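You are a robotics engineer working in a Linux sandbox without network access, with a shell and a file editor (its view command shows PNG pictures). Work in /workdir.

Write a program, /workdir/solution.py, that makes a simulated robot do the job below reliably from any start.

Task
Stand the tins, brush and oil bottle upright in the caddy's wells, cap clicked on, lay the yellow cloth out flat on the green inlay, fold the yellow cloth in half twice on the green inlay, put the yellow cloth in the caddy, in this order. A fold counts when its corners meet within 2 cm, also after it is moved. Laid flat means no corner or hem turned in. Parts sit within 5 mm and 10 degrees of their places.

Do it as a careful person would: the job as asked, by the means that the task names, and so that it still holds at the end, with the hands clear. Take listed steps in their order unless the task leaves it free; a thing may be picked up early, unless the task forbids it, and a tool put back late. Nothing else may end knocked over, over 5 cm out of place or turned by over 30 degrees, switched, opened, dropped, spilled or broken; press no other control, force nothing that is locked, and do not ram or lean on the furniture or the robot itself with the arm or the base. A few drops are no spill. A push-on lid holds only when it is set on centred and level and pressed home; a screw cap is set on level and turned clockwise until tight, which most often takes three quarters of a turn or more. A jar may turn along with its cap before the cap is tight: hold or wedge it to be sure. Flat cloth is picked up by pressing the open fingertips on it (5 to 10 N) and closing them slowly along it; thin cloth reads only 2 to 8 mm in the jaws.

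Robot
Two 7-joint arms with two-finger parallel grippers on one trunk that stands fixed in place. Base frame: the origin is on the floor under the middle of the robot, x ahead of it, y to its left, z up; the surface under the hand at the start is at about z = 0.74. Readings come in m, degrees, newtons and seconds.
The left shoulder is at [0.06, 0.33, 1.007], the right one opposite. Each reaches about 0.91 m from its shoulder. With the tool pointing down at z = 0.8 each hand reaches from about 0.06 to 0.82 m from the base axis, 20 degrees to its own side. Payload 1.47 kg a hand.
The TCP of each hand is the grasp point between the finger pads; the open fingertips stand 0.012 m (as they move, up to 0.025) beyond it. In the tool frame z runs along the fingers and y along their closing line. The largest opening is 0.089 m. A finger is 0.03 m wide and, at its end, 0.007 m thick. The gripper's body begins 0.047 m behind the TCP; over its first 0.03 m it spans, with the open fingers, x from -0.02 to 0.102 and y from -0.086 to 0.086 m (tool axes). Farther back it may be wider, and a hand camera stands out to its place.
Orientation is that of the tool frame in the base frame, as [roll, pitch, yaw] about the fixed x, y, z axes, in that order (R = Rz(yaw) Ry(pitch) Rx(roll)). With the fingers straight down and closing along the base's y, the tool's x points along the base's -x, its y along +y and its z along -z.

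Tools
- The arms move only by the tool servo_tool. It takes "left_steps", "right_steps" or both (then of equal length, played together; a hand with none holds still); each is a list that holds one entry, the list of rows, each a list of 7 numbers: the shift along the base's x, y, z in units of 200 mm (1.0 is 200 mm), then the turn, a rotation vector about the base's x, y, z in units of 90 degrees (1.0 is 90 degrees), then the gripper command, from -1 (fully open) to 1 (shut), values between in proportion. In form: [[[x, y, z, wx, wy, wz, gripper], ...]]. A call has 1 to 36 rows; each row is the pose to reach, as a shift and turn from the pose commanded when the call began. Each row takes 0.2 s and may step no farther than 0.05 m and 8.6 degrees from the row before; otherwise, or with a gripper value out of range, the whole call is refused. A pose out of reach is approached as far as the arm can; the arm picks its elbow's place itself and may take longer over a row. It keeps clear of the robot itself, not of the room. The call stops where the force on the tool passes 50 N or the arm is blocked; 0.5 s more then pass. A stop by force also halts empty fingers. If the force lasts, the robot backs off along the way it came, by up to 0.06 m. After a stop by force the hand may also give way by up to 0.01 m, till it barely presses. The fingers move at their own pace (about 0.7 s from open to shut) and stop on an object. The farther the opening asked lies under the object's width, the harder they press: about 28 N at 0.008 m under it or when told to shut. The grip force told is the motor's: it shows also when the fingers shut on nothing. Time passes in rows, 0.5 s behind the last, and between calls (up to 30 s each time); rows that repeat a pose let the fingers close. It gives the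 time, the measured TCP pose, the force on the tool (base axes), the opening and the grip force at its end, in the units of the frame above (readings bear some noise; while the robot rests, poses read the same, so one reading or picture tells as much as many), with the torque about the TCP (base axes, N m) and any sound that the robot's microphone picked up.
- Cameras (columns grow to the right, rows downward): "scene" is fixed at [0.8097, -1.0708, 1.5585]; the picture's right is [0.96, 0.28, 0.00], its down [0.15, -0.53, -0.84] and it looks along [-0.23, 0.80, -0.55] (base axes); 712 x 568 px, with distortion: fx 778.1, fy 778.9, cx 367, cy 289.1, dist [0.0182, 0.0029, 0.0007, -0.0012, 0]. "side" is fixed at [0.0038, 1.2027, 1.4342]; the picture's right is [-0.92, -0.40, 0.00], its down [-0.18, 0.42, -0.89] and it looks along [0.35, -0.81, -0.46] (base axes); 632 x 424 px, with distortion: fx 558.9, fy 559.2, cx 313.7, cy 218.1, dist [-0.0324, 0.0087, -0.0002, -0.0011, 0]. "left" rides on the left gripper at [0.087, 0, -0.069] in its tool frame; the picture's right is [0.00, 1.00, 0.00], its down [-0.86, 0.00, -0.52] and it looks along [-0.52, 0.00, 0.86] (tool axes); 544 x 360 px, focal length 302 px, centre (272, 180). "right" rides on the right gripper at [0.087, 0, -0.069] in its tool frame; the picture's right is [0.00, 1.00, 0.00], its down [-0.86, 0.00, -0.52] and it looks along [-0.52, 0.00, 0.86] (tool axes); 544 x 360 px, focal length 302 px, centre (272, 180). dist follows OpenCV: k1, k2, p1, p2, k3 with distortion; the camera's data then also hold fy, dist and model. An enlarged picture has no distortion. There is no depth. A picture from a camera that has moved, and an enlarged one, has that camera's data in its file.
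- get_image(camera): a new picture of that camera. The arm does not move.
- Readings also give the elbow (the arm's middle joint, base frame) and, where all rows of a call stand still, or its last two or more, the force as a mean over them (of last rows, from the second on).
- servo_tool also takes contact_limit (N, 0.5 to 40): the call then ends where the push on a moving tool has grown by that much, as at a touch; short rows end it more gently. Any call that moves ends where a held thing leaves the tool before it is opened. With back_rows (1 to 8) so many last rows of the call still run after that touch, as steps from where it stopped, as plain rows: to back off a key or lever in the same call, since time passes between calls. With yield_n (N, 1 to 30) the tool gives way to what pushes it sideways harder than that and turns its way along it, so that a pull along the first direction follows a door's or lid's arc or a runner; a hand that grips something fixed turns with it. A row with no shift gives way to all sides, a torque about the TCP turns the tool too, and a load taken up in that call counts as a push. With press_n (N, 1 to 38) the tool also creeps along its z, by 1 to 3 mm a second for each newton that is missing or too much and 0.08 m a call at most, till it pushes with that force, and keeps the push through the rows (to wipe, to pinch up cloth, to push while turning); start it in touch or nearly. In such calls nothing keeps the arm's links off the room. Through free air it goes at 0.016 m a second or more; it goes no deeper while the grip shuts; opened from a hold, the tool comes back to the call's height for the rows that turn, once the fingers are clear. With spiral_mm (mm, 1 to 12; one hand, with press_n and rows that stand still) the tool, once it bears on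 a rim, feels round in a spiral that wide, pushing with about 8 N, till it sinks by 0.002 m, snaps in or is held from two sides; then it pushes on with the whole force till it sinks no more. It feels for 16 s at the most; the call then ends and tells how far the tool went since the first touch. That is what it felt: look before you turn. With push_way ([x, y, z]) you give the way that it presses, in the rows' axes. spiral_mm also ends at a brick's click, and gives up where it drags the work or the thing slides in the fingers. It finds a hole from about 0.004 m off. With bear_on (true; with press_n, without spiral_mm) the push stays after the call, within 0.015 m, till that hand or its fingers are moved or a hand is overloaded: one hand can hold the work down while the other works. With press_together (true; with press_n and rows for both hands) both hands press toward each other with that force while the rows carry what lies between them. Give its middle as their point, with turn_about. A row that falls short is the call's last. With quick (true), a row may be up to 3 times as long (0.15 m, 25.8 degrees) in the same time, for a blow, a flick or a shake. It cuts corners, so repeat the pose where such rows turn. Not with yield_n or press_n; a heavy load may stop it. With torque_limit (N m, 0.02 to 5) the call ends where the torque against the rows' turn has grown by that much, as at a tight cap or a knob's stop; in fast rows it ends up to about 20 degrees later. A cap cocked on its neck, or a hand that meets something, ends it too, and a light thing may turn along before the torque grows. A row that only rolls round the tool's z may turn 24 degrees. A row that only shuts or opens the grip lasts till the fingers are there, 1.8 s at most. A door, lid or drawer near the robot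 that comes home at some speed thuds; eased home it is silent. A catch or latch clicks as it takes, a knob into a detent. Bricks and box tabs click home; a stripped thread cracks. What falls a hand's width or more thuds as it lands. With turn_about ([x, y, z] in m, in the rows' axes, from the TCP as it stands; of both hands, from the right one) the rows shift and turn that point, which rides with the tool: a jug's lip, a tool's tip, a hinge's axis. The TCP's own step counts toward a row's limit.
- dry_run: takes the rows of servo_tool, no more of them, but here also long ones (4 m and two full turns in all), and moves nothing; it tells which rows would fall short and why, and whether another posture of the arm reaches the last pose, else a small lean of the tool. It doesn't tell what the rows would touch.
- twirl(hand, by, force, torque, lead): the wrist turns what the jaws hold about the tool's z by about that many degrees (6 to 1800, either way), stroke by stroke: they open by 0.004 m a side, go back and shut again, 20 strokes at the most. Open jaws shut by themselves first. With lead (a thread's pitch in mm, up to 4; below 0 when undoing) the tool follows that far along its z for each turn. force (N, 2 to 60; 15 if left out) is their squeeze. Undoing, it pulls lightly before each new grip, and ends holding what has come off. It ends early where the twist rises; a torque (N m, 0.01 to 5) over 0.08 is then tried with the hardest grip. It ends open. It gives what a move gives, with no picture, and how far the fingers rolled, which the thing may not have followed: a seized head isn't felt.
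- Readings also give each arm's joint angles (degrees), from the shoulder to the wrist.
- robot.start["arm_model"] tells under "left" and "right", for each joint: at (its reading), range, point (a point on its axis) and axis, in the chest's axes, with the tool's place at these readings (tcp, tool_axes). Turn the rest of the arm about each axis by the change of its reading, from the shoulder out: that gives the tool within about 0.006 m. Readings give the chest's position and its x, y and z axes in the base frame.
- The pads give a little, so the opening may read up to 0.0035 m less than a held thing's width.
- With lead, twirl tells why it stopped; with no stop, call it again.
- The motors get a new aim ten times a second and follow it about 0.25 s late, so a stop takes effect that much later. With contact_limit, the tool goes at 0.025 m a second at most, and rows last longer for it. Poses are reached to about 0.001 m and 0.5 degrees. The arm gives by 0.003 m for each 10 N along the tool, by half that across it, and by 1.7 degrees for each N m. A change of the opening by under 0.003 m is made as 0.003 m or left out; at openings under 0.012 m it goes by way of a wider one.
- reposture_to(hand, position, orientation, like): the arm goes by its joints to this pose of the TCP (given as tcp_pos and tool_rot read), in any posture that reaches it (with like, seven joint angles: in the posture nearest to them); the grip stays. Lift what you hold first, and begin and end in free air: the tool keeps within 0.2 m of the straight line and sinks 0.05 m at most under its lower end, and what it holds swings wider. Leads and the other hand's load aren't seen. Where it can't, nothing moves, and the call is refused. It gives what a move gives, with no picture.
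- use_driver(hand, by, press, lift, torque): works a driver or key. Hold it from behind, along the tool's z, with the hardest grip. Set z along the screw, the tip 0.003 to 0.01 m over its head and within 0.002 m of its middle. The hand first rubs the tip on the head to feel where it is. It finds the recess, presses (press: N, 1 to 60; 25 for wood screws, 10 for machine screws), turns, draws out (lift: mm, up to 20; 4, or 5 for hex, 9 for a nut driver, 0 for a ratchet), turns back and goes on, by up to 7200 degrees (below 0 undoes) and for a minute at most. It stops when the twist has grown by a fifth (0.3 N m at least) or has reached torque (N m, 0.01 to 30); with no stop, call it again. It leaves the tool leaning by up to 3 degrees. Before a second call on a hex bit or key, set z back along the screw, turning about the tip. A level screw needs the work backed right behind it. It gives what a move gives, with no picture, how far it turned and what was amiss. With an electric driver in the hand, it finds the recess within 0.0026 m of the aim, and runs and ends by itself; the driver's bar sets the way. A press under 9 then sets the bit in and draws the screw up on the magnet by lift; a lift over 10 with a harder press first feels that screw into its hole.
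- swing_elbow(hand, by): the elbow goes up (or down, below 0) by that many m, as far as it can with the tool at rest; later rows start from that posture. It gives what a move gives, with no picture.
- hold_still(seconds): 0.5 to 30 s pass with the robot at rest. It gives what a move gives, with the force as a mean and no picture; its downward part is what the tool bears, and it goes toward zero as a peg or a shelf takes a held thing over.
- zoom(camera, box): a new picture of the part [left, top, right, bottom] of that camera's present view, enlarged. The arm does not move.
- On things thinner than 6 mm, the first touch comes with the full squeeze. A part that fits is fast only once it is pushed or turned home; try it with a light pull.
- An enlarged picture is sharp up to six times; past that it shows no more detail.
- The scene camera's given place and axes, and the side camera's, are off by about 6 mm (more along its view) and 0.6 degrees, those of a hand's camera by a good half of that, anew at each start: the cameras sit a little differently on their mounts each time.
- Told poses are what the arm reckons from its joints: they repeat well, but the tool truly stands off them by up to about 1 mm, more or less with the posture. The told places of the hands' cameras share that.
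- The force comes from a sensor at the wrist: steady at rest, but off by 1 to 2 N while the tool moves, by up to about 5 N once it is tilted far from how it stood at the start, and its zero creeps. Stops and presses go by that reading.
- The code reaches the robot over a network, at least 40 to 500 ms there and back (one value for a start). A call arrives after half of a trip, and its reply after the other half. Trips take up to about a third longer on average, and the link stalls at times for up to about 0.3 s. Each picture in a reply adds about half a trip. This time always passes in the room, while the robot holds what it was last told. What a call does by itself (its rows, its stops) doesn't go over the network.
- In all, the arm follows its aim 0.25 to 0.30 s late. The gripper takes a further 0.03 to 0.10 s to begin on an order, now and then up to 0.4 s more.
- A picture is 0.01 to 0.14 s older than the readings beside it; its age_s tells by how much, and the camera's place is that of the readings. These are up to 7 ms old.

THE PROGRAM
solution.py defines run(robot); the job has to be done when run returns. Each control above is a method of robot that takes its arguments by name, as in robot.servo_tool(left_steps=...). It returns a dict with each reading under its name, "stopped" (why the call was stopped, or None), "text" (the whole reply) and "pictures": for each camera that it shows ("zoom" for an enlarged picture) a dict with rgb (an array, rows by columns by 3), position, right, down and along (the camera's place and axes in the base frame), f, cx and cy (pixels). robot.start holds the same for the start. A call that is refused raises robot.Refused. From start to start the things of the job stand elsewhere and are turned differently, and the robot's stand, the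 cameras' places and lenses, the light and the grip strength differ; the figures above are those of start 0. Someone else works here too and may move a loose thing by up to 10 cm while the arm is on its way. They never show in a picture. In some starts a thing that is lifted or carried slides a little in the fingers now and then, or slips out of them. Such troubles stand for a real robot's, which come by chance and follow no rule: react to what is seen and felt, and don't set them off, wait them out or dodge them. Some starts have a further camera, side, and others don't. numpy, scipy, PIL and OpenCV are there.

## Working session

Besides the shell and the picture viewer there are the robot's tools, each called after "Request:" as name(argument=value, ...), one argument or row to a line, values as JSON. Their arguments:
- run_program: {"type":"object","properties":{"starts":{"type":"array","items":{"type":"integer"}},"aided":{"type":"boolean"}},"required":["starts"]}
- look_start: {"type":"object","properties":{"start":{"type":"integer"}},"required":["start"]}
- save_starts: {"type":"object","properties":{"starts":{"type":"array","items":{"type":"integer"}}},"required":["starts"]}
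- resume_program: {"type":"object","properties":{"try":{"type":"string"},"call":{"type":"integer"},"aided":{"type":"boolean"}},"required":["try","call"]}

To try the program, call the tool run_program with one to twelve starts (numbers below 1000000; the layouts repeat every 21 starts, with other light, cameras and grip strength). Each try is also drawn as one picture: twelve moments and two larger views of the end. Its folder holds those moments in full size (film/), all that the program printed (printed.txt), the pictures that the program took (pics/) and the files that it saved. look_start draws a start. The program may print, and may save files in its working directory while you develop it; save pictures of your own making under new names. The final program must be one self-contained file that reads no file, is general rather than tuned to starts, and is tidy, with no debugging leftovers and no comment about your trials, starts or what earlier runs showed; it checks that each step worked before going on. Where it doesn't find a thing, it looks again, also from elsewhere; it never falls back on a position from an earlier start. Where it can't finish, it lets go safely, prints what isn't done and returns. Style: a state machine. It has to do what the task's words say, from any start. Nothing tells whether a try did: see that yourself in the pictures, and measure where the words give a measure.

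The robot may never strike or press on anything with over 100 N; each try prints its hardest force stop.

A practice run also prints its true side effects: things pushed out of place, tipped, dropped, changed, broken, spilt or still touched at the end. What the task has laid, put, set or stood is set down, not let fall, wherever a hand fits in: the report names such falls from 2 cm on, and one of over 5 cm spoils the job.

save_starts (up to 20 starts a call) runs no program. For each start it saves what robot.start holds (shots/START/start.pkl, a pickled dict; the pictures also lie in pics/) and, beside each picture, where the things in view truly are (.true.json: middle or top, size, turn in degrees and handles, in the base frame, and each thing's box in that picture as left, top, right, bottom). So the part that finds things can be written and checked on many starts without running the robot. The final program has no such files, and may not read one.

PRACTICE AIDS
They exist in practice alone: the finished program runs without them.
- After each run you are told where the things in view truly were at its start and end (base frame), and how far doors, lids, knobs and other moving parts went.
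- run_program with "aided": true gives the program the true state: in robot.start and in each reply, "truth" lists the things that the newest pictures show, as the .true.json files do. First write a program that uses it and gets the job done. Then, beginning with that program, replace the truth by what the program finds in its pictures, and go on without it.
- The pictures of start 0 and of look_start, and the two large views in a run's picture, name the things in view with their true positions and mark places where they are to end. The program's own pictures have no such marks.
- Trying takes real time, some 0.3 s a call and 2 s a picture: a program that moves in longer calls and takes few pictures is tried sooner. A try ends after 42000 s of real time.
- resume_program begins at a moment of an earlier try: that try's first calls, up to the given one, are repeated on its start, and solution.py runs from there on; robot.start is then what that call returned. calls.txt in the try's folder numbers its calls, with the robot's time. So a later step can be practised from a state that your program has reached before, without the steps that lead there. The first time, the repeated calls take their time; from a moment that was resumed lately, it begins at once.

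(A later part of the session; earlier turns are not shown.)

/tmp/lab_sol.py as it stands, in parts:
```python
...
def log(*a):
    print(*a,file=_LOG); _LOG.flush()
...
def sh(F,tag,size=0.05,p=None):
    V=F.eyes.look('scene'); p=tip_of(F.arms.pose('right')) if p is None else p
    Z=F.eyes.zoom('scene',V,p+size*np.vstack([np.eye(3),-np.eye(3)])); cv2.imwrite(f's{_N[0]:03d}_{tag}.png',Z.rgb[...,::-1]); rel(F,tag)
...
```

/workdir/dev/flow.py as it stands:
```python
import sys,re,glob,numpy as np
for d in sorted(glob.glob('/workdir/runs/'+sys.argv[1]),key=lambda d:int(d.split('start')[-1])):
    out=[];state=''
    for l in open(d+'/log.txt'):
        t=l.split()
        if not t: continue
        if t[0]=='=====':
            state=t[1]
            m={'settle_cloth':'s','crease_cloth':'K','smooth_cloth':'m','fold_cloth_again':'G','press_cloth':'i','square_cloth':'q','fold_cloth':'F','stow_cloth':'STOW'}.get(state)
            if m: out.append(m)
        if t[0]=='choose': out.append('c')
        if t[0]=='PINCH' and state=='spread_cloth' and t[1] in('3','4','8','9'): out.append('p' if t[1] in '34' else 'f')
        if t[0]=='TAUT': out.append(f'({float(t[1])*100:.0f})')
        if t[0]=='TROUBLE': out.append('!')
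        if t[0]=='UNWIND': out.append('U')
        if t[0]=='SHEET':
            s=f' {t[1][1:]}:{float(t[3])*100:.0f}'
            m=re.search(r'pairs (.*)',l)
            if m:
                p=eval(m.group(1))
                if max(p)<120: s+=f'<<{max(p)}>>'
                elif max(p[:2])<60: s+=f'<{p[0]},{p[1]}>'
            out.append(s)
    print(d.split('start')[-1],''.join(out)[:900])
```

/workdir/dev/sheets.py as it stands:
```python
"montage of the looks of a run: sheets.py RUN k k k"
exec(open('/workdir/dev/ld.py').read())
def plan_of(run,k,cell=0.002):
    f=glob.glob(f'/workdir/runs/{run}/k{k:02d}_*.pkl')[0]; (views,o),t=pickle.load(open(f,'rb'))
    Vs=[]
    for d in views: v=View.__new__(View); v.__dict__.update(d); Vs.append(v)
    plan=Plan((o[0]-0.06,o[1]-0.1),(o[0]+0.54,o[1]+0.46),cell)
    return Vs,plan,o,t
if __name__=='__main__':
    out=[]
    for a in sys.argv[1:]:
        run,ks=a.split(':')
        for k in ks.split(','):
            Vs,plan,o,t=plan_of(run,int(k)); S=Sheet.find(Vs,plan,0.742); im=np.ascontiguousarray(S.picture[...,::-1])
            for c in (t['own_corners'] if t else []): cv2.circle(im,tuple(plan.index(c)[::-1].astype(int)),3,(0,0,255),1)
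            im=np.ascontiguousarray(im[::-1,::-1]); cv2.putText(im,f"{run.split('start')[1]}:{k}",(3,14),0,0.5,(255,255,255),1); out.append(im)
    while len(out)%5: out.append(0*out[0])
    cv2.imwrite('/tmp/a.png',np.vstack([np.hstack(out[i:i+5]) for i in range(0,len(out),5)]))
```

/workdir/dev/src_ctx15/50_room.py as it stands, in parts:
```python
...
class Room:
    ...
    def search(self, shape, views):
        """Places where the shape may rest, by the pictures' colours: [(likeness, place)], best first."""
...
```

Request:
run_program(
  starts=[23,25,35,36,37,38,39,40,41,42,43,47],
  aided=true,
)

```text
start 23: the program ran to its end; ended at 488 s after 251 calls; force stops 0; side effects: none; picture: runs/104_start23/film.png
truly, at the start (base frame, m): polish tin middle [0.512, -0.211, 0.762], turned -117.0 degrees; wax tin middle [0.519, -0.338, 0.762], turned 34.0 degrees; oil bottle middle [0.472, -0.4, 0.782], turned -4.0 degrees; dusting brush middle [0.526, -0.093, 0.748], turned -3.0 degrees; black bottle cap middle [0.539, -0.406, 0.749], turned -21.0 degrees; yellow cloth middle [0.761, 0.034, 0.759], its own corners [[0.702, 0.039, 0.741], [0.666, -0.016, 0.762], [0.866, -0.01, 0.742], [0.744, 0.146, 0.744]], 21% lying open; green inlay top [0.738, 0.227, 0.74], turned -90.0 degrees; caddy top [0.698, -0.238, 0.745], turned -90.0 degrees
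truly, at the end (base frame, m): polish tin middle [0.61, -0.367, 0.767], turned -117.0 degrees; wax tin middle [0.679, -0.367, 0.767], turned 35.0 degrees; oil bottle middle [0.741, -0.369, 0.787], turned 2.0 degrees; dusting brush middle [0.796, -0.367, 0.789], turned 0.0 degrees; black bottle cap middle [0.741, -0.369, 0.822], turned -84.0 degrees; yellow cloth middle [0.761, 0.034, 0.759], its own corners [[0.702, 0.039, 0.741], [0.666, -0.016, 0.762], [0.866, -0.01, 0.742], [0.744, 0.146, 0.744]], 21% lying open; green inlay top [0.738, 0.227, 0.74], turned -90.0 degrees; caddy top [0.698, -0.238, 0.745], turned -90.0 degrees; blue t-shirt middle [0.645, 0.382, 0.762], its own corners (two of the hem, then the upper outer ends) [[0.594, 0.359, 0.743], [0.649, 0.388, 0.742], [0.677, 0.32, 0.741], [0.601, 0.497, 0.741]], the middle of its top edge [0.69, 0.417, 0.742], 22% lying open
Setback: the polish tin does not stand in its place
Setback: the brush does not go home
Setback: the right hand did not arrive (stopped in row 7 (right hand): the held thing left the tool; the commanded pose is now the measured one)
Setback: the right hand did not arrive (stopped in row 4 (right hand): the held thing left the tool; the commanded pose is now the measured one)
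Not done: the cloth is not folded and in the caddy.
457

start 25: the program ran to its end; ended at 329 s after 179 calls; force stops 0; side effects: none; picture: runs/104_start25/film.png
truly, at the start (base frame, m): polish tin middle [0.455, -0.124, 0.762], turned -156.0 degrees; wax tin middle [0.447, -0.205, 0.762], turned 150.0 degrees; oil bottle middle [0.472, -0.319, 0.782], turned -13.0 degrees; dusting brush middle [0.471, 0.047, 0.748], turned -21.0 degrees; black bottle cap middle [0.472, -0.363, 0.749], turned 174.0 degrees; yellow cloth middle [0.668, 0.17, 0.758], its own corners [[0.614, 0.219, 0.741], [0.578, 0.132, 0.756], [0.824, 0.133, 0.747], [0.692, 0.303, 0.741]], 27% lying open; green inlay top [0.688, 0.277, 0.74], turned -90.0 degrees; caddy top [0.648, -0.188, 0.745], turned -90.0 degrees; caddy middle [0.648, -0.22, 0.753], turned -90.0 degrees; blue t-shirt middle [0.595, 0.432, 0.762], its own corners (two of the hem, then the upper outer ends) [[0.544, 0.409, 0.743], [0.599, 0.438, 0.742], [0.627, 0.37, 0.741], [0.551, 0.547, 0.741]], the middle of its top edge [0.64, 0.467, 0.742], 22% lying open
truly, at the end (base frame, m): polish tin middle [0.559, -0.317, 0.767], turned -162.0 degrees; wax tin middle [0.628, -0.316, 0.767], turned 149.0 degrees; oil bottle middle [0.691, -0.318, 0.787], turned -11.0 degrees; dusting brush middle [0.746, -0.317, 0.789], turned -60.0 degrees; black bottle cap middle [0.691, -0.318, 0.822], turned -123.0 degrees; yellow cloth middle [0.668, 0.17, 0.758], its own corners [[0.614, 0.219, 0.741], [0.578, 0.132, 0.756], [0.824, 0.133, 0.747], [0.692, 0.303, 0.741]], 27% lying open; green inlay top [0.688, 0.277, 0.74], turned -90.0 degrees; caddy top [0.649, -0.187, 0.745], turned -90.0 degrees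; blue t-shirt middle [0.595, 0.432, 0.762], its own corners (two of the hem, then the upper outer ends) [[0.544, 0.409, 0.743], [0.599, 0.438, 0.742], [0.627, 0.37, 0.741], [0.551, 0.547, 0.741]], the middle of its top edge [0.64, 0.467, 0.742], 22% lying open
Setback: the polish tin has moved
Not done: the cloth is not folded and in the caddy.
323

start 35: the program ran to its end; ended at 296 s after 176 calls; force stops 0; side effects: none; picture: runs/104_start35/film.png
truly, at the start (base frame, m): polish tin middle [0.397, -0.172, 0.762], turned -141.0 degrees; wax tin middle [0.399, -0.354, 0.762], turned -179.0 degrees; oil bottle middle [0.41, -0.414, 0.782], turned -35.0 degrees; dusting brush middle [0.403, 0.003, 0.748], turned -14.0 degrees; black bottle cap middle [0.346, -0.107, 0.749], turned -164.0 degrees; yellow cloth middle [0.527, 0.049, 0.76], its own corners [[0.459, 0.07, 0.741], [0.447, -0.049, 0.748], [0.57, -0.025, 0.741], [0.535, 0.196, 0.751]], 22% lying open; green inlay top [0.638, 0.227, 0.74], turned -90.0 degrees; caddy top [0.598, -0.238, 0.745], turned -90.0 degrees; caddy middle [0.598, -0.27, 0.753], turned -90.0 degrees; blue t-shirt middle [0.545, 0.382, 0.762], its own corners (two of the hem, then the upper outer ends) [[0.494, 0.359, 0.743], [0.549, 0.388, 0.742], [0.577, 0.32, 0.741], [0.501, 0.497, 0.741]], the middle of its top edge [0.59, 0.417, 0.742], 22% lying open
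truly, at the end (base frame, m): polish tin middle [0.51, -0.367, 0.767], turned -143.0 degrees; wax tin middle [0.579, -0.367, 0.767], turned -178.0 degrees; oil bottle middle [0.641, -0.368, 0.787], turned -38.0 degrees; dusting brush middle [0.697, -0.368, 0.789], turned -75.0 degrees; black bottle cap middle [0.641, -0.368, 0.822], turned -116.0 degrees; yellow cloth middle [0.527, 0.049, 0.76], its own corners [[0.459, 0.07, 0.741], [0.447, -0.049, 0.749], [0.57, -0.025, 0.741], [0.535, 0.196, 0.751]], 22% lying open; green inlay top [0.638, 0.227, 0.74], turned -90.0 degrees; caddy top [0.599, -0.238, 0.745], turned -90.0 degrees; blue t-shirt middle [0.545, 0.382, 0.762], its own corners (two of the hem, then the upper outer ends) [[0.494, 0.359, 0.743], [0.549, 0.388, 0.742], [0.577, 0.32, 0.741], [0.501, 0.497, 0.741]], the middle of its top edge [0.59, 0.417, 0.742], 22% lying open; caddy middle [0.599, -0.27, 0.753], turned -90.0 degrees
Not done: the cloth is not folded and in the caddy.
303

start 36: the program ran to its end; ended at 298 s after 181 calls; force stops 0; side effects: none; picture: runs/104_start36/film.png
truly, at the start (base frame, m): polish tin middle [0.492, -0.148, 0.762], turned 144.0 degrees; wax tin middle [0.476, -0.256, 0.762], turned 124.0 degrees; oil bottle middle [0.539, -0.287, 0.782], turned -90.0 degrees; dusting brush middle [0.614, -0.024, 0.748], turned -13.0 degrees; black bottle cap middle [0.487, -0.362, 0.749], turned -146.0 degrees; yellow cloth middle [0.659, 0.06, 0.761], its own corners [[0.604, 0.106, 0.741], [0.542, 0.06, 0.757], [0.719, -0.008, 0.741], [0.669, 0.098, 0.773]], 19% lying open; green inlay top [0.738, 0.277, 0.74], turned -90.0 degrees; caddy top [0.698, -0.188, 0.745], turned -90.0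 degrees; caddy middle [0.698, -0.22, 0.753], turned -90.0 degrees
truly, at the end (base frame, m): polish tin middle [0.61, -0.317, 0.767], turned 145.0 degrees; wax tin middle [0.678, -0.317, 0.767], turned 124.0 degrees; oil bottle middle [0.741, -0.317, 0.787], turned -90.0 degrees; dusting brush middle [0.796, -0.317, 0.789], turned 60.0 degrees; black bottle cap middle [0.741, -0.317, 0.822], turned -108.0 degrees; yellow cloth middle [0.659, 0.06, 0.761], its own corners [[0.604, 0.106, 0.741], [0.542, 0.06, 0.757], [0.719, -0.008, 0.741], [0.669, 0.098, 0.773]], 19% lying open; green inlay top [0.738, 0.277, 0.74], turned -90.0 degrees; caddy top [0.698, -0.188, 0.745], turned -90.0 degrees; blue t-shirt middle [0.645, 0.432, 0.762], its own corners (two of the hem, then the upper outer ends) [[0.594, 0.409, 0.743], [0.649, 0.438, 0.742], [0.677, 0.37, 0.741], [0.601, 0.547, 0.741]], the middle of its top edge [0.69, 0.467, 0.742], 22% lying open
Setback: the wax tin has moved
Not done: the cloth is not folded and in the caddy.
292

start 37: the program ran to its end; ended at 330 s after 194 calls; force stops 0; side effects: none; picture: runs/104_start37/film.png
truly, at the start (base frame, m): polish tin middle [0.455, -0.178, 0.762], turned 98.0 degrees; wax tin middle [0.471, -0.38, 0.762], turned -143.0 degrees; oil bottle middle [0.408, -0.391, 0.782], turned -76.0 degrees; dusting brush middle [0.482, -0.035, 0.748], turned 11.0 degrees; black bottle cap middle [0.459, -0.27, 0.749], turned -179.0 degrees; yellow cloth middle [0.668, -0.013, 0.76], its own corners [[0.607, 0.038, 0.741], [0.554, -0.003, 0.759], [0.79, -0.078, 0.744], [0.691, 0.086, 0.741]], 23% lying open; green inlay top [0.688, 0.227, 0.74], turned -90.0 degrees; caddy top [0.648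, -0.238, 0.745], turned -90.0 degrees; caddy middle [0.648, -0.27, 0.753], turned -90.0 degrees
truly, at the end (base frame, m): polish tin middle [0.559, -0.367, 0.767], turned 98.0 degrees; wax tin middle [0.629, -0.367, 0.767], turned -143.0 degrees; oil bottle middle [0.691, -0.368, 0.787], turned -71.0 degrees; dusting brush middle [0.746, -0.367, 0.789], turned 59.0 degrees; black bottle cap middle [0.691, -0.368, 0.822], turned -131.0 degrees; yellow cloth middle [0.668, -0.013, 0.76], its own corners [[0.607, 0.038, 0.741], [0.554, -0.003, 0.759], [0.79, -0.078, 0.744], [0.691, 0.086, 0.741]], 23% lying open; green inlay top [0.688, 0.227, 0.74], turned -90.0 degrees; caddy top [0.648, -0.238, 0.745], turned -90.0 degrees; blue t-shirt middle [0.595, 0.382, 0.762], its own corners (two of the hem, then the upper outer ends) [[0.544, 0.359, 0.743], [0.599, 0.388, 0.742], [0.627, 0.32, 0.741], [0.551, 0.497, 0.741]], the middle of its top edge [0.64, 0.417, 0.742], 22% lying open; caddy middle [0.648, -0.27, 0.753], turned -90.0 degrees
Setback: the brush does not go home
Not done: the cloth is not folded and in the caddy.
337

start 38: the program ran to its end; ended at 277 s after 179 calls; force stops 0; side effects: none; picture: runs/104_start38/film.png
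truly, at the start (base frame, m): polish tin middle [0.314, -0.196, 0.762], turned -76.0 degrees; wax tin middle [0.348, -0.378, 0.762], turned 149.0 degrees; oil bottle middle [0.384, -0.199, 0.782], turned -31.0 degrees; dusting brush middle [0.4, -0.062, 0.748], turned 27.0 degrees; black bottle cap middle [0.346, -0.3, 0.749], turned -89.0 degrees; yellow cloth middle [0.591, 0.007, 0.76], its own corners [[0.52, 0.066, 0.741], [0.479, -0.008, 0.75], [0.676, -0.08, 0.741], [0.565, 0.068, 0.779]], 19% lying open; green inlay top [0.588, 0.227, 0.74], turned -90.0 degrees; caddy top [0.548, -0.238, 0.745], turned -90.0 degrees; caddy middle [0.548, -0.27, 0.753], turned -90.0 degrees; blue t-shirt middle [0.495, 0.382, 0.762], its own corners (two of the hem, then the upper outer ends) [[0.444, 0.359, 0.743], [0.499, 0.388, 0.742], [0.527, 0.32, 0.741], [0.451, 0.497, 0.741]], the middle of its top edge [0.54, 0.417, 0.742], 22% lying open
truly, at the end (base frame, m): polish tin middle [0.46, -0.369, 0.767], turned -61.0 degrees; wax tin middle [0.529, -0.369, 0.767], turned 149.0 degrees; oil bottle middle [0.592, -0.369, 0.787], turned -31.0 degrees; dusting brush middle [0.646, -0.368, 0.789], turned 3.0 degrees; black bottle cap middle [0.592, -0.369, 0.822], turned -119.0 degrees; yellow cloth middle [0.591, 0.007, 0.76], its own corners [[0.52, 0.066, 0.741], [0.479, -0.008, 0.75], [0.676, -0.08, 0.741], [0.565, 0.068, 0.779]], 19% lying open; green inlay top [0.588, 0.227, 0.74], turned -90.0 degrees; caddy top [0.548, -0.238, 0.745], turned -90.0 degrees; blue t-shirt middle [0.495, 0.382, 0.762], its own corners (two of the hem, then the upper outer ends) [[0.444, 0.359, 0.743], [0.499, 0.388, 0.742], [0.527, 0.32, 0.741], [0.451, 0.497, 0.741]], the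 middle of its top edge [0.54, 0.417, 0.742], 22% lying open; caddy middle [0.548, -0.27, 0.753], turned -90.0 degrees
Setback: the right hand did not arrive (stopped in row 6 (right hand): the held thing left the tool; the commanded pose is now the measured one)
Setback: the right hand did not arrive (stopped in row 17 (right hand): the held thing left the tool; the commanded pose is now the measured one)
Not done: the cloth is not folded and in the caddy.
277

start 39: the program ran to its end; ended at 319 s after 182 calls; force stops 0; side effects: none; picture: runs/104_start39/film.png
truly, at the start (base frame, m): polish tin middle [0.44, -0.228, 0.762], turned -87.0 degrees; wax tin middle [0.463, -0.407, 0.762], turned -96.0 degrees; oil bottle middle [0.428, -0.479, 0.782], turned 169.0 degrees; dusting brush middle [0.481, -0.057, 0.748], turned -28.0 degrees; black bottle cap middle [0.484, -0.295, 0.749], turned -21.0 degrees; yellow cloth middle [0.683, -0.006, 0.76], its own corners [[0.64, 0.046, 0.741], [0.573, 0.026, 0.759], [0.718, -0.126, 0.741], [0.782, 0.07, 0.742]], 24% lying open; green inlay top [0.688, 0.177, 0.74], turned -90.0 degrees; caddy top [0.648, -0.288, 0.745], turned -90.0 degrees; caddy middle [0.648, -0.32, 0.753], turned -90.0 degrees
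truly, at the end (base frame, m): polish tin middle [0.56, -0.419, 0.767], turned -88.0 degrees; wax tin middle [0.628, -0.417, 0.767], turned -96.0 degrees; oil bottle middle [0.691, -0.419, 0.787], turned 169.0 degrees; dusting brush middle [0.746, -0.419, 0.789], turned -75.0 degrees; black bottle cap middle [0.691, -0.419, 0.822], turned 106.0 degrees; yellow cloth middle [0.683, -0.006, 0.76], its own corners [[0.64, 0.046, 0.741], [0.573, 0.026, 0.759], [0.718, -0.126, 0.741], [0.782, 0.07, 0.742]], 24% lying open; green inlay top [0.688, 0.177, 0.74], turned -90.0 degrees; caddy top [0.648, -0.288, 0.745], turned -90.0 degrees; blue t-shirt middle [0.595, 0.332, 0.762], its own corners (two of the hem, then the upper outer ends) [[0.544, 0.309, 0.743], [0.599, 0.338, 0.742], [0.627, 0.27, 0.741], [0.551, 0.447, 0.741]], the middle of its top edge [0.64, 0.367, 0.742], 22% lying open; caddy middle [0.648, -0.32, 0.753], turned -90.0 degrees
Setback: the bottle cap has moved
Not done: the cloth is not folded and in the caddy.
318

start 40: the program ran to its end; ended at 267 s after 170 calls; force stops 0; side effects: none; picture: runs/104_start40/film.png
truly, at the start (base frame, m): polish tin middle [0.464, -0.136, 0.762], turned 93.0 degrees; wax tin middle [0.46, -0.286, 0.762], turned -29.0 degrees; oil bottle middle [0.473, -0.216, 0.782], turned 96.0 degrees; dusting brush middle [0.461, -0.002, 0.748], turned -1.0 degrees; black bottle cap middle [0.403, -0.15, 0.749], turned -163.0 degrees; yellow cloth middle [0.662, 0.104, 0.763], its own corners [[0.605, 0.138, 0.741], [0.547, 0.096, 0.749], [0.746, 0.033, 0.743], [0.708, 0.202, 0.744]], 19% lying open; green inlay top [0.688, 0.327, 0.74], turned -90.0 degrees; caddy top [0.648, -0.138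, 0.745], turned -90.0 degrees; caddy middle [0.648, -0.17, 0.753], turned -90.0 degrees; blue t-shirt middle [0.594, 0.482, 0.762], its own corners (two of the hem, then the upper outer ends) [[0.544, 0.459, 0.743], [0.599, 0.488, 0.742], [0.627, 0.42, 0.741], [0.551, 0.597, 0.741]], the middle of its top edge [0.64, 0.517, 0.742], 22% lying open
truly, at the end (base frame, m): polish tin middle [0.561, -0.268, 0.767], turned 93.0 degrees; wax tin middle [0.63, -0.266, 0.767], turned -29.0 degrees; oil bottle middle [0.692, -0.267, 0.787], turned 95.0 degrees; dusting brush middle [0.747, -0.267, 0.789], turned -61.0 degrees; black bottle cap middle [0.692, -0.267, 0.822], turned -110.0 degrees; yellow cloth middle [0.662, 0.104, 0.763], its own corners [[0.605, 0.138, 0.741], [0.547, 0.096, 0.749], [0.746, 0.033, 0.743], [0.708, 0.202, 0.744]], 19% lying open; green inlay top [0.688, 0.327, 0.74], turned -90.0 degrees; caddy top [0.648, -0.137, 0.745], turned -90.0 degrees; blue t-shirt middle [0.594, 0.482, 0.762], its own corners (two of the hem, then the upper outer ends) [[0.544, 0.459, 0.743], [0.599, 0.488, 0.742], [0.627, 0.42, 0.741], [0.551, 0.597, 0.741]], the middle of its top edge [0.64, 0.517, 0.742], 22% lying open
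Not done: the cloth is not folded and in the caddy.
264

start 41: the program ran to its end; ended at 355 s after 202 calls; force stops 0; side effects: none; picture: runs/104_start41/film.png
truly, at the start (base frame, m): polish tin middle [0.336, -0.2, 0.762], turned 108.0 degrees; wax tin middle [0.317, -0.286, 0.762], turned -179.0 degrees; oil bottle middle [0.387, -0.314, 0.782], turned -77.0 degrees; dusting brush middle [0.469, -0.08, 0.748], turned -9.0 degrees; black bottle cap middle [0.307, -0.386, 0.749], turned 92.0 degrees; yellow cloth middle [0.635, 0.002, 0.758], its own corners [[0.563, 0.061, 0.741], [0.508, 0.003, 0.755], [0.723, -0.069, 0.744], [0.689, 0.071, 0.752]], 27% lying open; green inlay top [0.588, 0.227, 0.74], turned -90.0 degrees; caddy top [0.548, -0.238, 0.745], turned -90.0 degrees; blue t-shirt middle [0.495, 0.382, 0.762], its own corners (two of the hem, then the upper outer ends) [[0.444, 0.359, 0.743], [0.499, 0.388, 0.742], [0.527, 0.32, 0.741], [0.451, 0.497, 0.741]], the middle of its top edge [0.54, 0.417, 0.742], 22% lying open; caddy middle [0.548, -0.27, 0.753], turned -90.0 degrees
truly, at the end (base frame, m): polish tin middle [0.462, -0.364, 0.767], turned 105.0 degrees; wax tin middle [0.531, -0.369, 0.767], turned -179.0 degrees; oil bottle middle [0.592, -0.371, 0.787], turned -78.0 degrees; dusting brush middle [0.647, -0.372, 0.789], turned -89.0 degrees; black bottle cap middle [0.592, -0.371, 0.822], turned 105.0 degrees; yellow cloth middle [0.635, 0.002, 0.758], its own corners [[0.563, 0.061, 0.741], [0.508, 0.003, 0.755], [0.723, -0.069, 0.744], [0.689, 0.071, 0.752]], 27% lying open; green inlay top [0.588, 0.227, 0.74], turned -90.0 degrees; caddy top [0.555, -0.239, 0.745], turned -92.0 degrees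; blue t-shirt middle [0.495, 0.382, 0.762], its own corners (two of the hem, then the upper outer ends) [[0.444, 0.359, 0.743], [0.499, 0.388, 0.742], [0.527, 0.32, 0.741], [0.451, 0.497, 0.741]], the middle of its top edge [0.54, 0.417, 0.742], 22% lying open; caddy middle [0.554, -0.271, 0.753], turned -92.0 degrees
Setback: the brush does not go home
Not done: the cloth is not folded and in the caddy.
365

start 42: the program ran to its end; ended at 369 s after 200 calls; force stops 0; side effects: none; picture: runs/104_start42/film.png
truly, at the start (base frame, m): polish tin middle [0.441, -0.191, 0.762], turned -89.0 degrees; wax tin middle [0.433, -0.266, 0.762], turned 114.0 degrees; oil bottle middle [0.434, -0.341, 0.782], turned -84.0 degrees; dusting brush middle [0.481, -0.003, 0.748], turned 17.0 degrees; black bottle cap middle [0.492, -0.379, 0.749], turned 100.0 degrees; yellow cloth middle [0.631, 0.088, 0.763], its own corners [[0.568, 0.133, 0.741], [0.521, 0.071, 0.753], [0.729, 0.063, 0.744], [0.645, 0.188, 0.741]], 21% lying open; green inlay top [0.688, 0.227, 0.74], turned -90.0 degrees; caddy top [0.648, -0.238, 0.745], turned -90.0 degrees; caddy middle [0.648, -0.27, 0.753], turned -90.0 degrees; blue t-shirt middle [0.595, 0.382, 0.762], its own corners (two of the hem, then the upper outer ends) [[0.544, 0.359, 0.743], [0.599, 0.388, 0.742], [0.627, 0.32, 0.741], [0.551, 0.497, 0.741]], the middle of its top edge [0.64, 0.417, 0.742], 22% lying open
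truly, at the end (base frame, m): polish tin middle [0.56, -0.366, 0.767], turned -90.0 degrees; wax tin middle [0.63, -0.366, 0.767], turned 114.0 degrees; oil bottle middle [0.691, -0.366, 0.787], turned -85.0 degrees; dusting brush middle [0.746, -0.368, 0.789], turned 13.0 degrees; black bottle cap middle [0.691, -0.366, 0.822], turned 95.0 degrees; yellow cloth middle [0.631, 0.088, 0.763], its own corners [[0.568, 0.133, 0.741], [0.521, 0.071, 0.753], [0.729, 0.063, 0.744], [0.645, 0.188, 0.741]], 21% lying open; green inlay top [0.688, 0.227, 0.74], turned -90.0 degrees; caddy top [0.649, -0.237, 0.745], turned -90.0 degrees; blue t-shirt middle [0.595, 0.382, 0.762], its own corners (two of the hem, then the upper outer ends) [[0.544, 0.359, 0.743], [0.599, 0.388, 0.742], [0.627, 0.32, 0.741], [0.551, 0.497, 0.741]], the middle of its top edge [0.64, 0.417, 0.742], 22% lying open; caddy middle [0.649, -0.27, 0.753], turned -90.0 degrees
Setback: the right hand did not arrive (stopped in row 5 (right hand): the held thing left the tool; the commanded pose is now the measured one)
Setback: the right hand did not arrive (stopped in row 13 (right hand): the held thing left the tool; the commanded pose is now the measured one)
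Not done: the cloth is not folded and in the caddy.
364

start 43: the program ran to its end; ended at 295 s after 166 calls; force stops 0; side effects: none; picture: runs/104_start43/film.png
truly, at the start (base frame, m): polish tin middle [0.452, -0.123, 0.762], turned -169.0 degrees; wax tin middle [0.474, -0.237, 0.762], turned -139.0 degrees; oil bottle middle [0.457, -0.323, 0.782], turned -27.0 degrees; dusting brush middle [0.471, 0.048, 0.748], turned 33.0 degrees; black bottle cap middle [0.405, -0.233, 0.749], turned 4.0 degrees; yellow cloth middle [0.657, 0.104, 0.759], its own corners [[0.609, 0.146, 0.741], [0.543, 0.116, 0.759], [0.728, 0.013, 0.743], [0.719, 0.21, 0.745]], 24% lying open; green inlay top [0.688, 0.327, 0.74], turned -90.0 degrees; caddy top [0.648, -0.138, 0.745], turned -90.0 degrees; caddy middle [0.648, -0.17, 0.753], turned -90.0 degrees; blue t-shirt middle [0.594, 0.482, 0.762], its own corners (two of the hem, then the upper outer ends) [[0.544, 0.459, 0.743], [0.599, 0.488, 0.742], [0.627, 0.42, 0.741], [0.551, 0.597, 0.741]], the middle of its top edge [0.64, 0.517, 0.742], 22% lying open
truly, at the end (base frame, m): polish tin middle [0.56, -0.266, 0.767], turned -168.0 degrees; wax tin middle [0.628, -0.267, 0.767], turned -139.0 degrees; oil bottle middle [0.691, -0.267, 0.787], turned -27.0 degrees; dusting brush middle [0.746, -0.267, 0.789], turned 75.0 degrees; black bottle cap middle [0.691, -0.267, 0.822], turned -90.0 degrees; yellow cloth middle [0.657, 0.104, 0.759], its own corners [[0.609, 0.146, 0.741], [0.543, 0.116, 0.759], [0.728, 0.013, 0.743], [0.719, 0.21, 0.745]], 24% lying open; green inlay top [0.688, 0.327, 0.74], turned -90.0 degrees; caddy top [0.648, -0.138, 0.745], turned -90.0 degrees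; blue t-shirt middle [0.594, 0.482, 0.762], its own corners (two of the hem, then the upper outer ends) [[0.544, 0.459, 0.743], [0.599, 0.488, 0.742], [0.627, 0.42, 0.741], [0.551, 0.597, 0.741]], the middle of its top edge [0.64, 0.517, 0.742], 22% lying open
Not done: the cloth is not folded and in the caddy.
288

start 47: the program ran to its end; ended at 371 s after 203 calls; force stops 0; side effects: none; picture: runs/104_start47/film.png
truly, at the start (base frame, m): polish tin middle [0.492, -0.244, 0.762], turned -87.0 degrees; wax tin middle [0.459, -0.33, 0.762], turned -12.0 degrees; oil bottle middle [0.525, -0.349, 0.782], turned 143.0 degrees; dusting brush middle [0.5, -0.144, 0.748], turned 35.0 degrees; black bottle cap middle [0.504, -0.458, 0.749], turned 160.0 degrees; yellow cloth middle [0.699, 0.022, 0.756], its own corners [[0.645, 0.07, 0.741], [0.58, 0.041, 0.757], [0.754, -0.099, 0.743], [0.743, 0.064, 0.742]], 23% lying open; green inlay top [0.738, 0.177, 0.74], turned -90.0 degrees; caddy top [0.698, -0.288, 0.745], turned -90.0 degrees; caddy middle [0.698, -0.32, 0.753], turned -90.0 degrees
truly, at the end (base frame, m): polish tin middle [0.609, -0.417, 0.767], turned -87.0 degrees; wax tin middle [0.678, -0.416, 0.767], turned -12.0 degrees; oil bottle middle [0.741, -0.418, 0.787], turned 15.0 degrees; dusting brush middle [0.796, -0.417, 0.789], turned 45.0 degrees; black bottle cap middle [0.741, -0.418, 0.822], turned -154.0 degrees; yellow cloth middle [0.699, 0.022, 0.756], its own corners [[0.645, 0.07, 0.741], [0.58, 0.041, 0.757], [0.754, -0.099, 0.743], [0.743, 0.064, 0.742]], 23% lying open; green inlay top [0.738, 0.177, 0.74], turned -90.0 degrees; caddy top [0.698, -0.288, 0.745], turned -90.0 degrees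; blue t-shirt middle [0.645, 0.332, 0.762], its own corners (two of the hem, then the upper outer ends) [[0.594, 0.309, 0.743], [0.649, 0.338, 0.742], [0.677, 0.27, 0.741], [0.601, 0.447, 0.741]], the middle of its top edge [0.69, 0.367, 0.742], 22% lying open
Setback: the right hand did not arrive (stopped in row 15 (right hand): the held thing left the tool; the commanded pose is now the measured one)
Not done: the cloth is not folded and in the caddy.
365
```

```bash
cd /workdir; for s in 23 37 41; do echo == $s; grep -v '^#.*\(get_image\|zoom\|dry_run\)' runs/104_start$s/log.txt | grep -B13 'brush does not go' | grep -v '=====' | cut -c1-190; done; cat > /tmp/nar.py <<'E'
import glob,re
for d in sorted(glob.glob('/workdir/runs/0[789]*')):
    try: L=[l for l in open(d+'/log.txt') if 'SHEET' in l]
    except: continue
    s=''
    for l in L:
        a=float(l.split()[3]); m=re.search(r'short (\[.*?\])',l); sh=eval(m.group(1)) if m else None
        s+='N' if sh and a>0.87 and min(sh[2:4])>7 and max(sh[:2])<30 else 'L' if sh and a>0.87 and min(sh[:2])>10 and max(sh[2:4])<30 else 'o' if a>0.87 else '.'
    if 'NN' in s or 'LL' in s: print(d.split('/')[-1],s)
E
python3 /tmp/nar.py
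```

```text
== 23
#104 servo_tool t=205.6 real2  n6 R[0.6406, -0.2489, 0.8054][91, 0, 40] F[0.6, 0.2, 0.2] w0.036 g0.0
   hover [-0.7  0.5  0. ] 0.5 0.79
#107 servo_tool t=209.1 real2 {'contact_limit': 5} n8 R[0.6401, -0.2499, 0.7755][91, -1, 40] F[0.5, 0.2, 0.1] w0.036 g0.0
#108 servo_tool t=210.4 real1  n2 R[0.6411, -0.2496, 0.7759][90, 0, 40] F[0.3, 0.4, 0.3] w0.0141 g21.3
#109 servo_tool t=216.8 real8  n24 R[0.7852, -0.3493, 0.8382][120, 24, -42] F[-0.4, -0.1, -0.7] w0.0141 g20.6
   held [-1.3  0.   2. ] 1.0 0.27
      vs truth [-0.6  0.8 -2.9] truth [0.797, -0.371, 0.828] -60.0 2
      vs truth [ 0.5 -1.2 -3.2] truth [0.797, -0.371, 0.828] -60.0 2
#112 servo_tool t=219.8 real2  n1 R[0.7872, -0.3458, 0.8375][120, 24, -41] F[-0.5, 0.0, -0.6] w0.0141 g20.7
#113 servo_tool t=222.1 real3 {'contact_limit': 4} n10 R[0.7869, -0.3464, 0.8206][120, 24, -42] F[-0.6, 0.0, -0.1] w0.0141 g20.9 | stopped in row 7 (right hand): the force on the tool change
   put short 20.4
TROUBLE the brush does not go home
== 37
   hover [ 0.3 -0.4  0. ] 0.1 0.98
#81 servo_tool t=134.8 real2 {'contact_limit': 5} n8 R[0.6391, -0.2247, 0.7744][-60, 23, -39] F[0.4, -0.5, 0.6] w0.0359 g0.0
#82 servo_tool t=135.9 real1  n2 R[0.6392, -0.2247, 0.7759][-60, 23, -40] F[0.4, -0.4, 0.7] w0.014 g19.5
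#83 servo_tool t=141.5 real7  n24 R[0.7219, -0.366, 0.8426][-112, 22, 27] F[0.7, 0.4, -0.2] w0.014 g19.5
#84 servo_tool t=142.8 real1  n3 R[0.7333, -0.3862, 0.8424][-120, 21, 37] F[0.9, 0.8, -0.1] w0.014 g19.6
   held [ 0.9 -0.   1. ] 0.5 0.4
      vs truth [0.5 3.  0.5] truth [0.744, -0.369, 0.826] 60.0 0
      vs truth [ 0.5  3.  -0.9] truth [0.744, -0.369, 0.826] 60.0 0
#87 servo_tool t=144.1 real1  n1 R[0.7341, -0.3879, 0.8417][-120, 21, 37] F[1.0, 0.3, -0.2] w0.014 g19.8
#88 servo_tool t=146.1 real2 {'contact_limit': 4} n10 R[0.7345, -0.3884, 0.8253][-120, 21, 37] F[0.8, 0.3, 0.5] w0.014 g19.8 | stopped in row 7 (right hand): the force on the tool changed by
   put short 21.5
TROUBLE the brush does not go home
== 41
#82 servo_tool t=160.9 real3  n16 R[0.5476, -0.2543, 0.807][90, 0, 40] F[-0.4, 0.1, -0.4] w0.0347 g0.1
   hover [-0.5  0.3  0. ] 0.3 0.89
#85 servo_tool t=163.8 real2 {'contact_limit': 5} n8 R[0.5481, -0.2536, 0.7761][90, 0, 40] F[-0.2, 0.3, 0.0] w0.0347 g0.0
#86 servo_tool t=165.0 real1  n2 R[0.5482, -0.2535, 0.7765][90, 0, 40] F[-0.4, 0.2, 0.6] w0.0139 g21.3
#87 servo_tool t=169.7 real6  n20 R[0.646, -0.3453, 0.8404][90, 0, -48] F[-0.1, -0.1, -0.1] w0.0139 g21.0
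   held [-0.9 -0.   0.5] 1.2 0.7
      vs truth [-0.3 -0.7 -0.6] truth [0.646, -0.368, 0.828] -90.0 1
      vs truth [-0.3 -1.8 -0.3] truth [0.646, -0.368, 0.828] -90.0 1
#90 servo_tool t=171.3 real1  n1 R[0.6458, -0.3458, 0.8393][90, 0, -48] F[-0.1, 0.0, 0.0] w0.0139 g20.9
#91 servo_tool t=173.4 real2 {'contact_limit': 4} n10 R[0.6459, -0.3465, 0.8219][90, 0, -48] F[0.1, 0.0, 0.4] w0.0139 g21.2 | stopped in row 7 (right hand): the force on the tool changed by 
   put short 20.9
TROUBLE the brush does not go home
078_start28 ...LoooLoooooo....oNoooNooo....NNooLNoooo
078_start31 .......oNo.......o.oo..NNN...
078_start34 .....ooLoooooLoo.LL
078_start35 ...Looo........LLoooooo...Lo.ooo.
079_start13 ...NNN....Loo..
079_start6 ...NNN..
079_start7 ....LLo.......
090_start0 ...LLooLoo....
090_start15 ...NNNNNNNN..NNN
090_start20 ..LLooooo......
```

```bash
cd /workdir; python3 dev/flow.py '079_start13' | cut -c1-250;  python3 dev/flow.py '079_start6' | cut -c1-250; grep SHEET runs/079_start13/log.txt | sed -n 3,8p | cut -c1-220;  grep SHEET runs/079_start6/log.txt | sed -n 3,8p | cut -c1-220; grep SHEET runs/078_start31/log.txt | sed -n 22,27p | cut -c1-220; python3 dev/sheets.py 079_start13:2,3,4,5,6 079_start6:2,3,4,5,6 078_start31:21,22,23,24,25
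```

```text
13 U 0:17c(21) 1:33c(37) 2:68c(26) 3:89c(24) 4:88c(23) 5:89 6:36c(35) 7:71c(19) 8:65c(18) 9:69c(38) 10:96c(27) 11:99c(26) 12:100qF 13:51<7,32>G 14:51<6,33>
6 U 0:18c(34) 1:66c(38) 2:77c(23) 3:88c(24) 4:89c(24) 5:90 6:45c(38) 7:68c(24)
   SHEET k2 area 0.679 L [256, 210] W [341, 372] short  over [-58, -15, -17] | open 0.67 c [[317, 377, 20], [235, 357, 0], [55, 67, 0], [311, 20, 13]] pairs [357, 341, 87, 261, 406, 346]
   SHEET k3 area 0.891 L [414, 414] W [258, 264] short [-2, -2, 37, 34, -1, -2, -2, -4] over [-36, -54, -95] | open 0.89 c [[43, 82, 4], [35, 311, 3], [442, 326, 13], [457, 89, 4]] pairs [414, 407, 229, 238, 468, 477]
   SHEET k4 area 0.875 L [405, 410] W [270, 254] short [7, 2, 31, 39, -1, 1, 4, -5] over [-29, -3, -113] | open 0.88 c [[460, 86, 5], [428, 307, 14], [25, 265, 0], [62, 24, 3]] pairs [403, 405, 223, 244, 470, 463]
   SHEET k5 area 0.893 L [413, 414] W [264, 261] short [-2, -2, 34, 35, -3, 1, -1, -4] over [-21, -26, -113] | open 0.89 c [[26, 55, 0], [19, 288, 0], [425, 308, 12], [433, 71, 10]] pairs [407, 407, 233, 237, 473, 468]
   SHEET k6 area 0.362 L [349, 309] W [176, 147] short  over [-58, -29, -97] | open 0.37 c [[295, 263, 15], [143, 238, 8], [137, 128, 1], [137, 87, 9]] pairs [237, 110, 154, 42, 208, 151]
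   SHEET k7 area 0.706 L [265, 265] W [419, 419] short  over [-32, 7, 6] | open 0.7 c [[261, 352, 3], [30, 356, 11], [151, 7, 0], [205, 67, 9]] pairs [291, 370, 231, 81, 362, 338]
   SHEET k2 area 0.774 L [272, 248] W [362, 371] short [143, 161, -67, -71, 15, -2, -4, -4] over [-47, -6, -12] | open 0.76 c [[315, 398, 29], [73, 338, 3], [56, 4, 0], [314, 29, 10]] pairs [369, 334, 251, 259, 472, 392]
   SHEET k3 area 0.879 L [409, 409] W [265, 258] short [3, 3, 34, 37, 0, -2, -2, 1] over [-8, -40, -117] | open 0.86 c [[10, 286, 7], [19, 42, 0], [427, 54, 0], [422, 289, 7]] pairs [412, 408, 244, 235, 477, 473]
   SHEET k4 area 0.887 L [410, 408] W [266, 261] short [3, 4, 32, 35, 2, -4, -5, 0] over [-24, -51, -95] | open 0.86 c [[447, 284, 0], [421, 53, 14], [26, 64, 8], [33, 298, 0]] pairs [414, 395, 233, 234, 475, 459]
   SHEET k5 area 0.904 L [412, 413] W [269, 264] short [0, -1, 29, 32, 1, -1, -5, -2] over [-3, -49, -75] | open 0.9 c [[22, 323, 9], [2, 84, 0], [413, 48, 0], [423, 291, 2]] pairs [402, 413, 240, 243, 478, 469]
   SHEET k6 area 0.450 L [388, 388] W [230, 230] short  over [-48, -30, -84] | open 0.45 c [[86, 282, 0], [306, 293, 6], [220, 102, 0], [110, 89, 11]] pairs [195, 210, 220, 111, 224, 283]
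   SHEET k7 area 0.675 L [189, 242] W [377, 403] short  over [-38, 18, -6] | open 0.65 c [[273, 395, 51], [36, 348, 0], [121, -8, 30], [256, 79, 1]] pairs [320, 367, 247, 163, 431, 348]
   SHEET k21 area 0.500 L [330, 323] W [213, 210] short  over [-57, -6, -35] | open 0.51 c [[361, 124, 12], [353, 385, 8], [65, 274, 10], [82, 7, 0]] pairs [303, 309, 261, 268, 332, 465]
   SHEET k22 area 0.845 L [409, 392] W [281, 233] short [5, 18, 28, 52, 3, 8, -5, 4] over [-36, -50, -48] | open 0.86 c [[437, 57, 11], [441, 294, 8], [96, 372, 13], [33, 92, 2]] pairs [406, 354, 237, 287, 464, 455]
   SHEET k23 area 0.957 L [405, 406] W [291, 284] short [7, 6, 8, 11, 2, 8, -3, -4] over [-17, -40, -75] | open 0.97 c [[20, 47, 0], [24, 337, 1], [424, 347, 0], [427, 55, 13]] pairs [407, 400, 290, 292, 503, 492]
   SHEET k24 area 0.966 L [405, 407] W [289, 289] short [7, 5, 8, 8, -3, -3, 3, -3] over [-19, -48, -71] | open 0.97 c [[423, 53, 14], [413, 342, 16], [18, 348, 4], [19, 53, 1]] pairs [404, 395, 289, 295, 501, 489]
   SHEET k25 area 0.904 L [391, 405] W [276, 278] short [20, 9, 20, 19, -4, -4, 9, -4] over [-49, -58, -48] | open 0.91 c [[432, 84, 14], [438, 369, 15], [50, 353, 3], [49, 62, 1]] pairs [384, 389, 285, 291, 467, 496]
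   SHEET k26 area 0.441 L [287, 287] W [265, 265] short  over [-67, -13, -84] | open 0.45 c [[145, 23, 30], [129, 169, 2], [63, 271, 0], [305, 296, 12]] pairs [317, 122, 150, 244, 263, 217]
```

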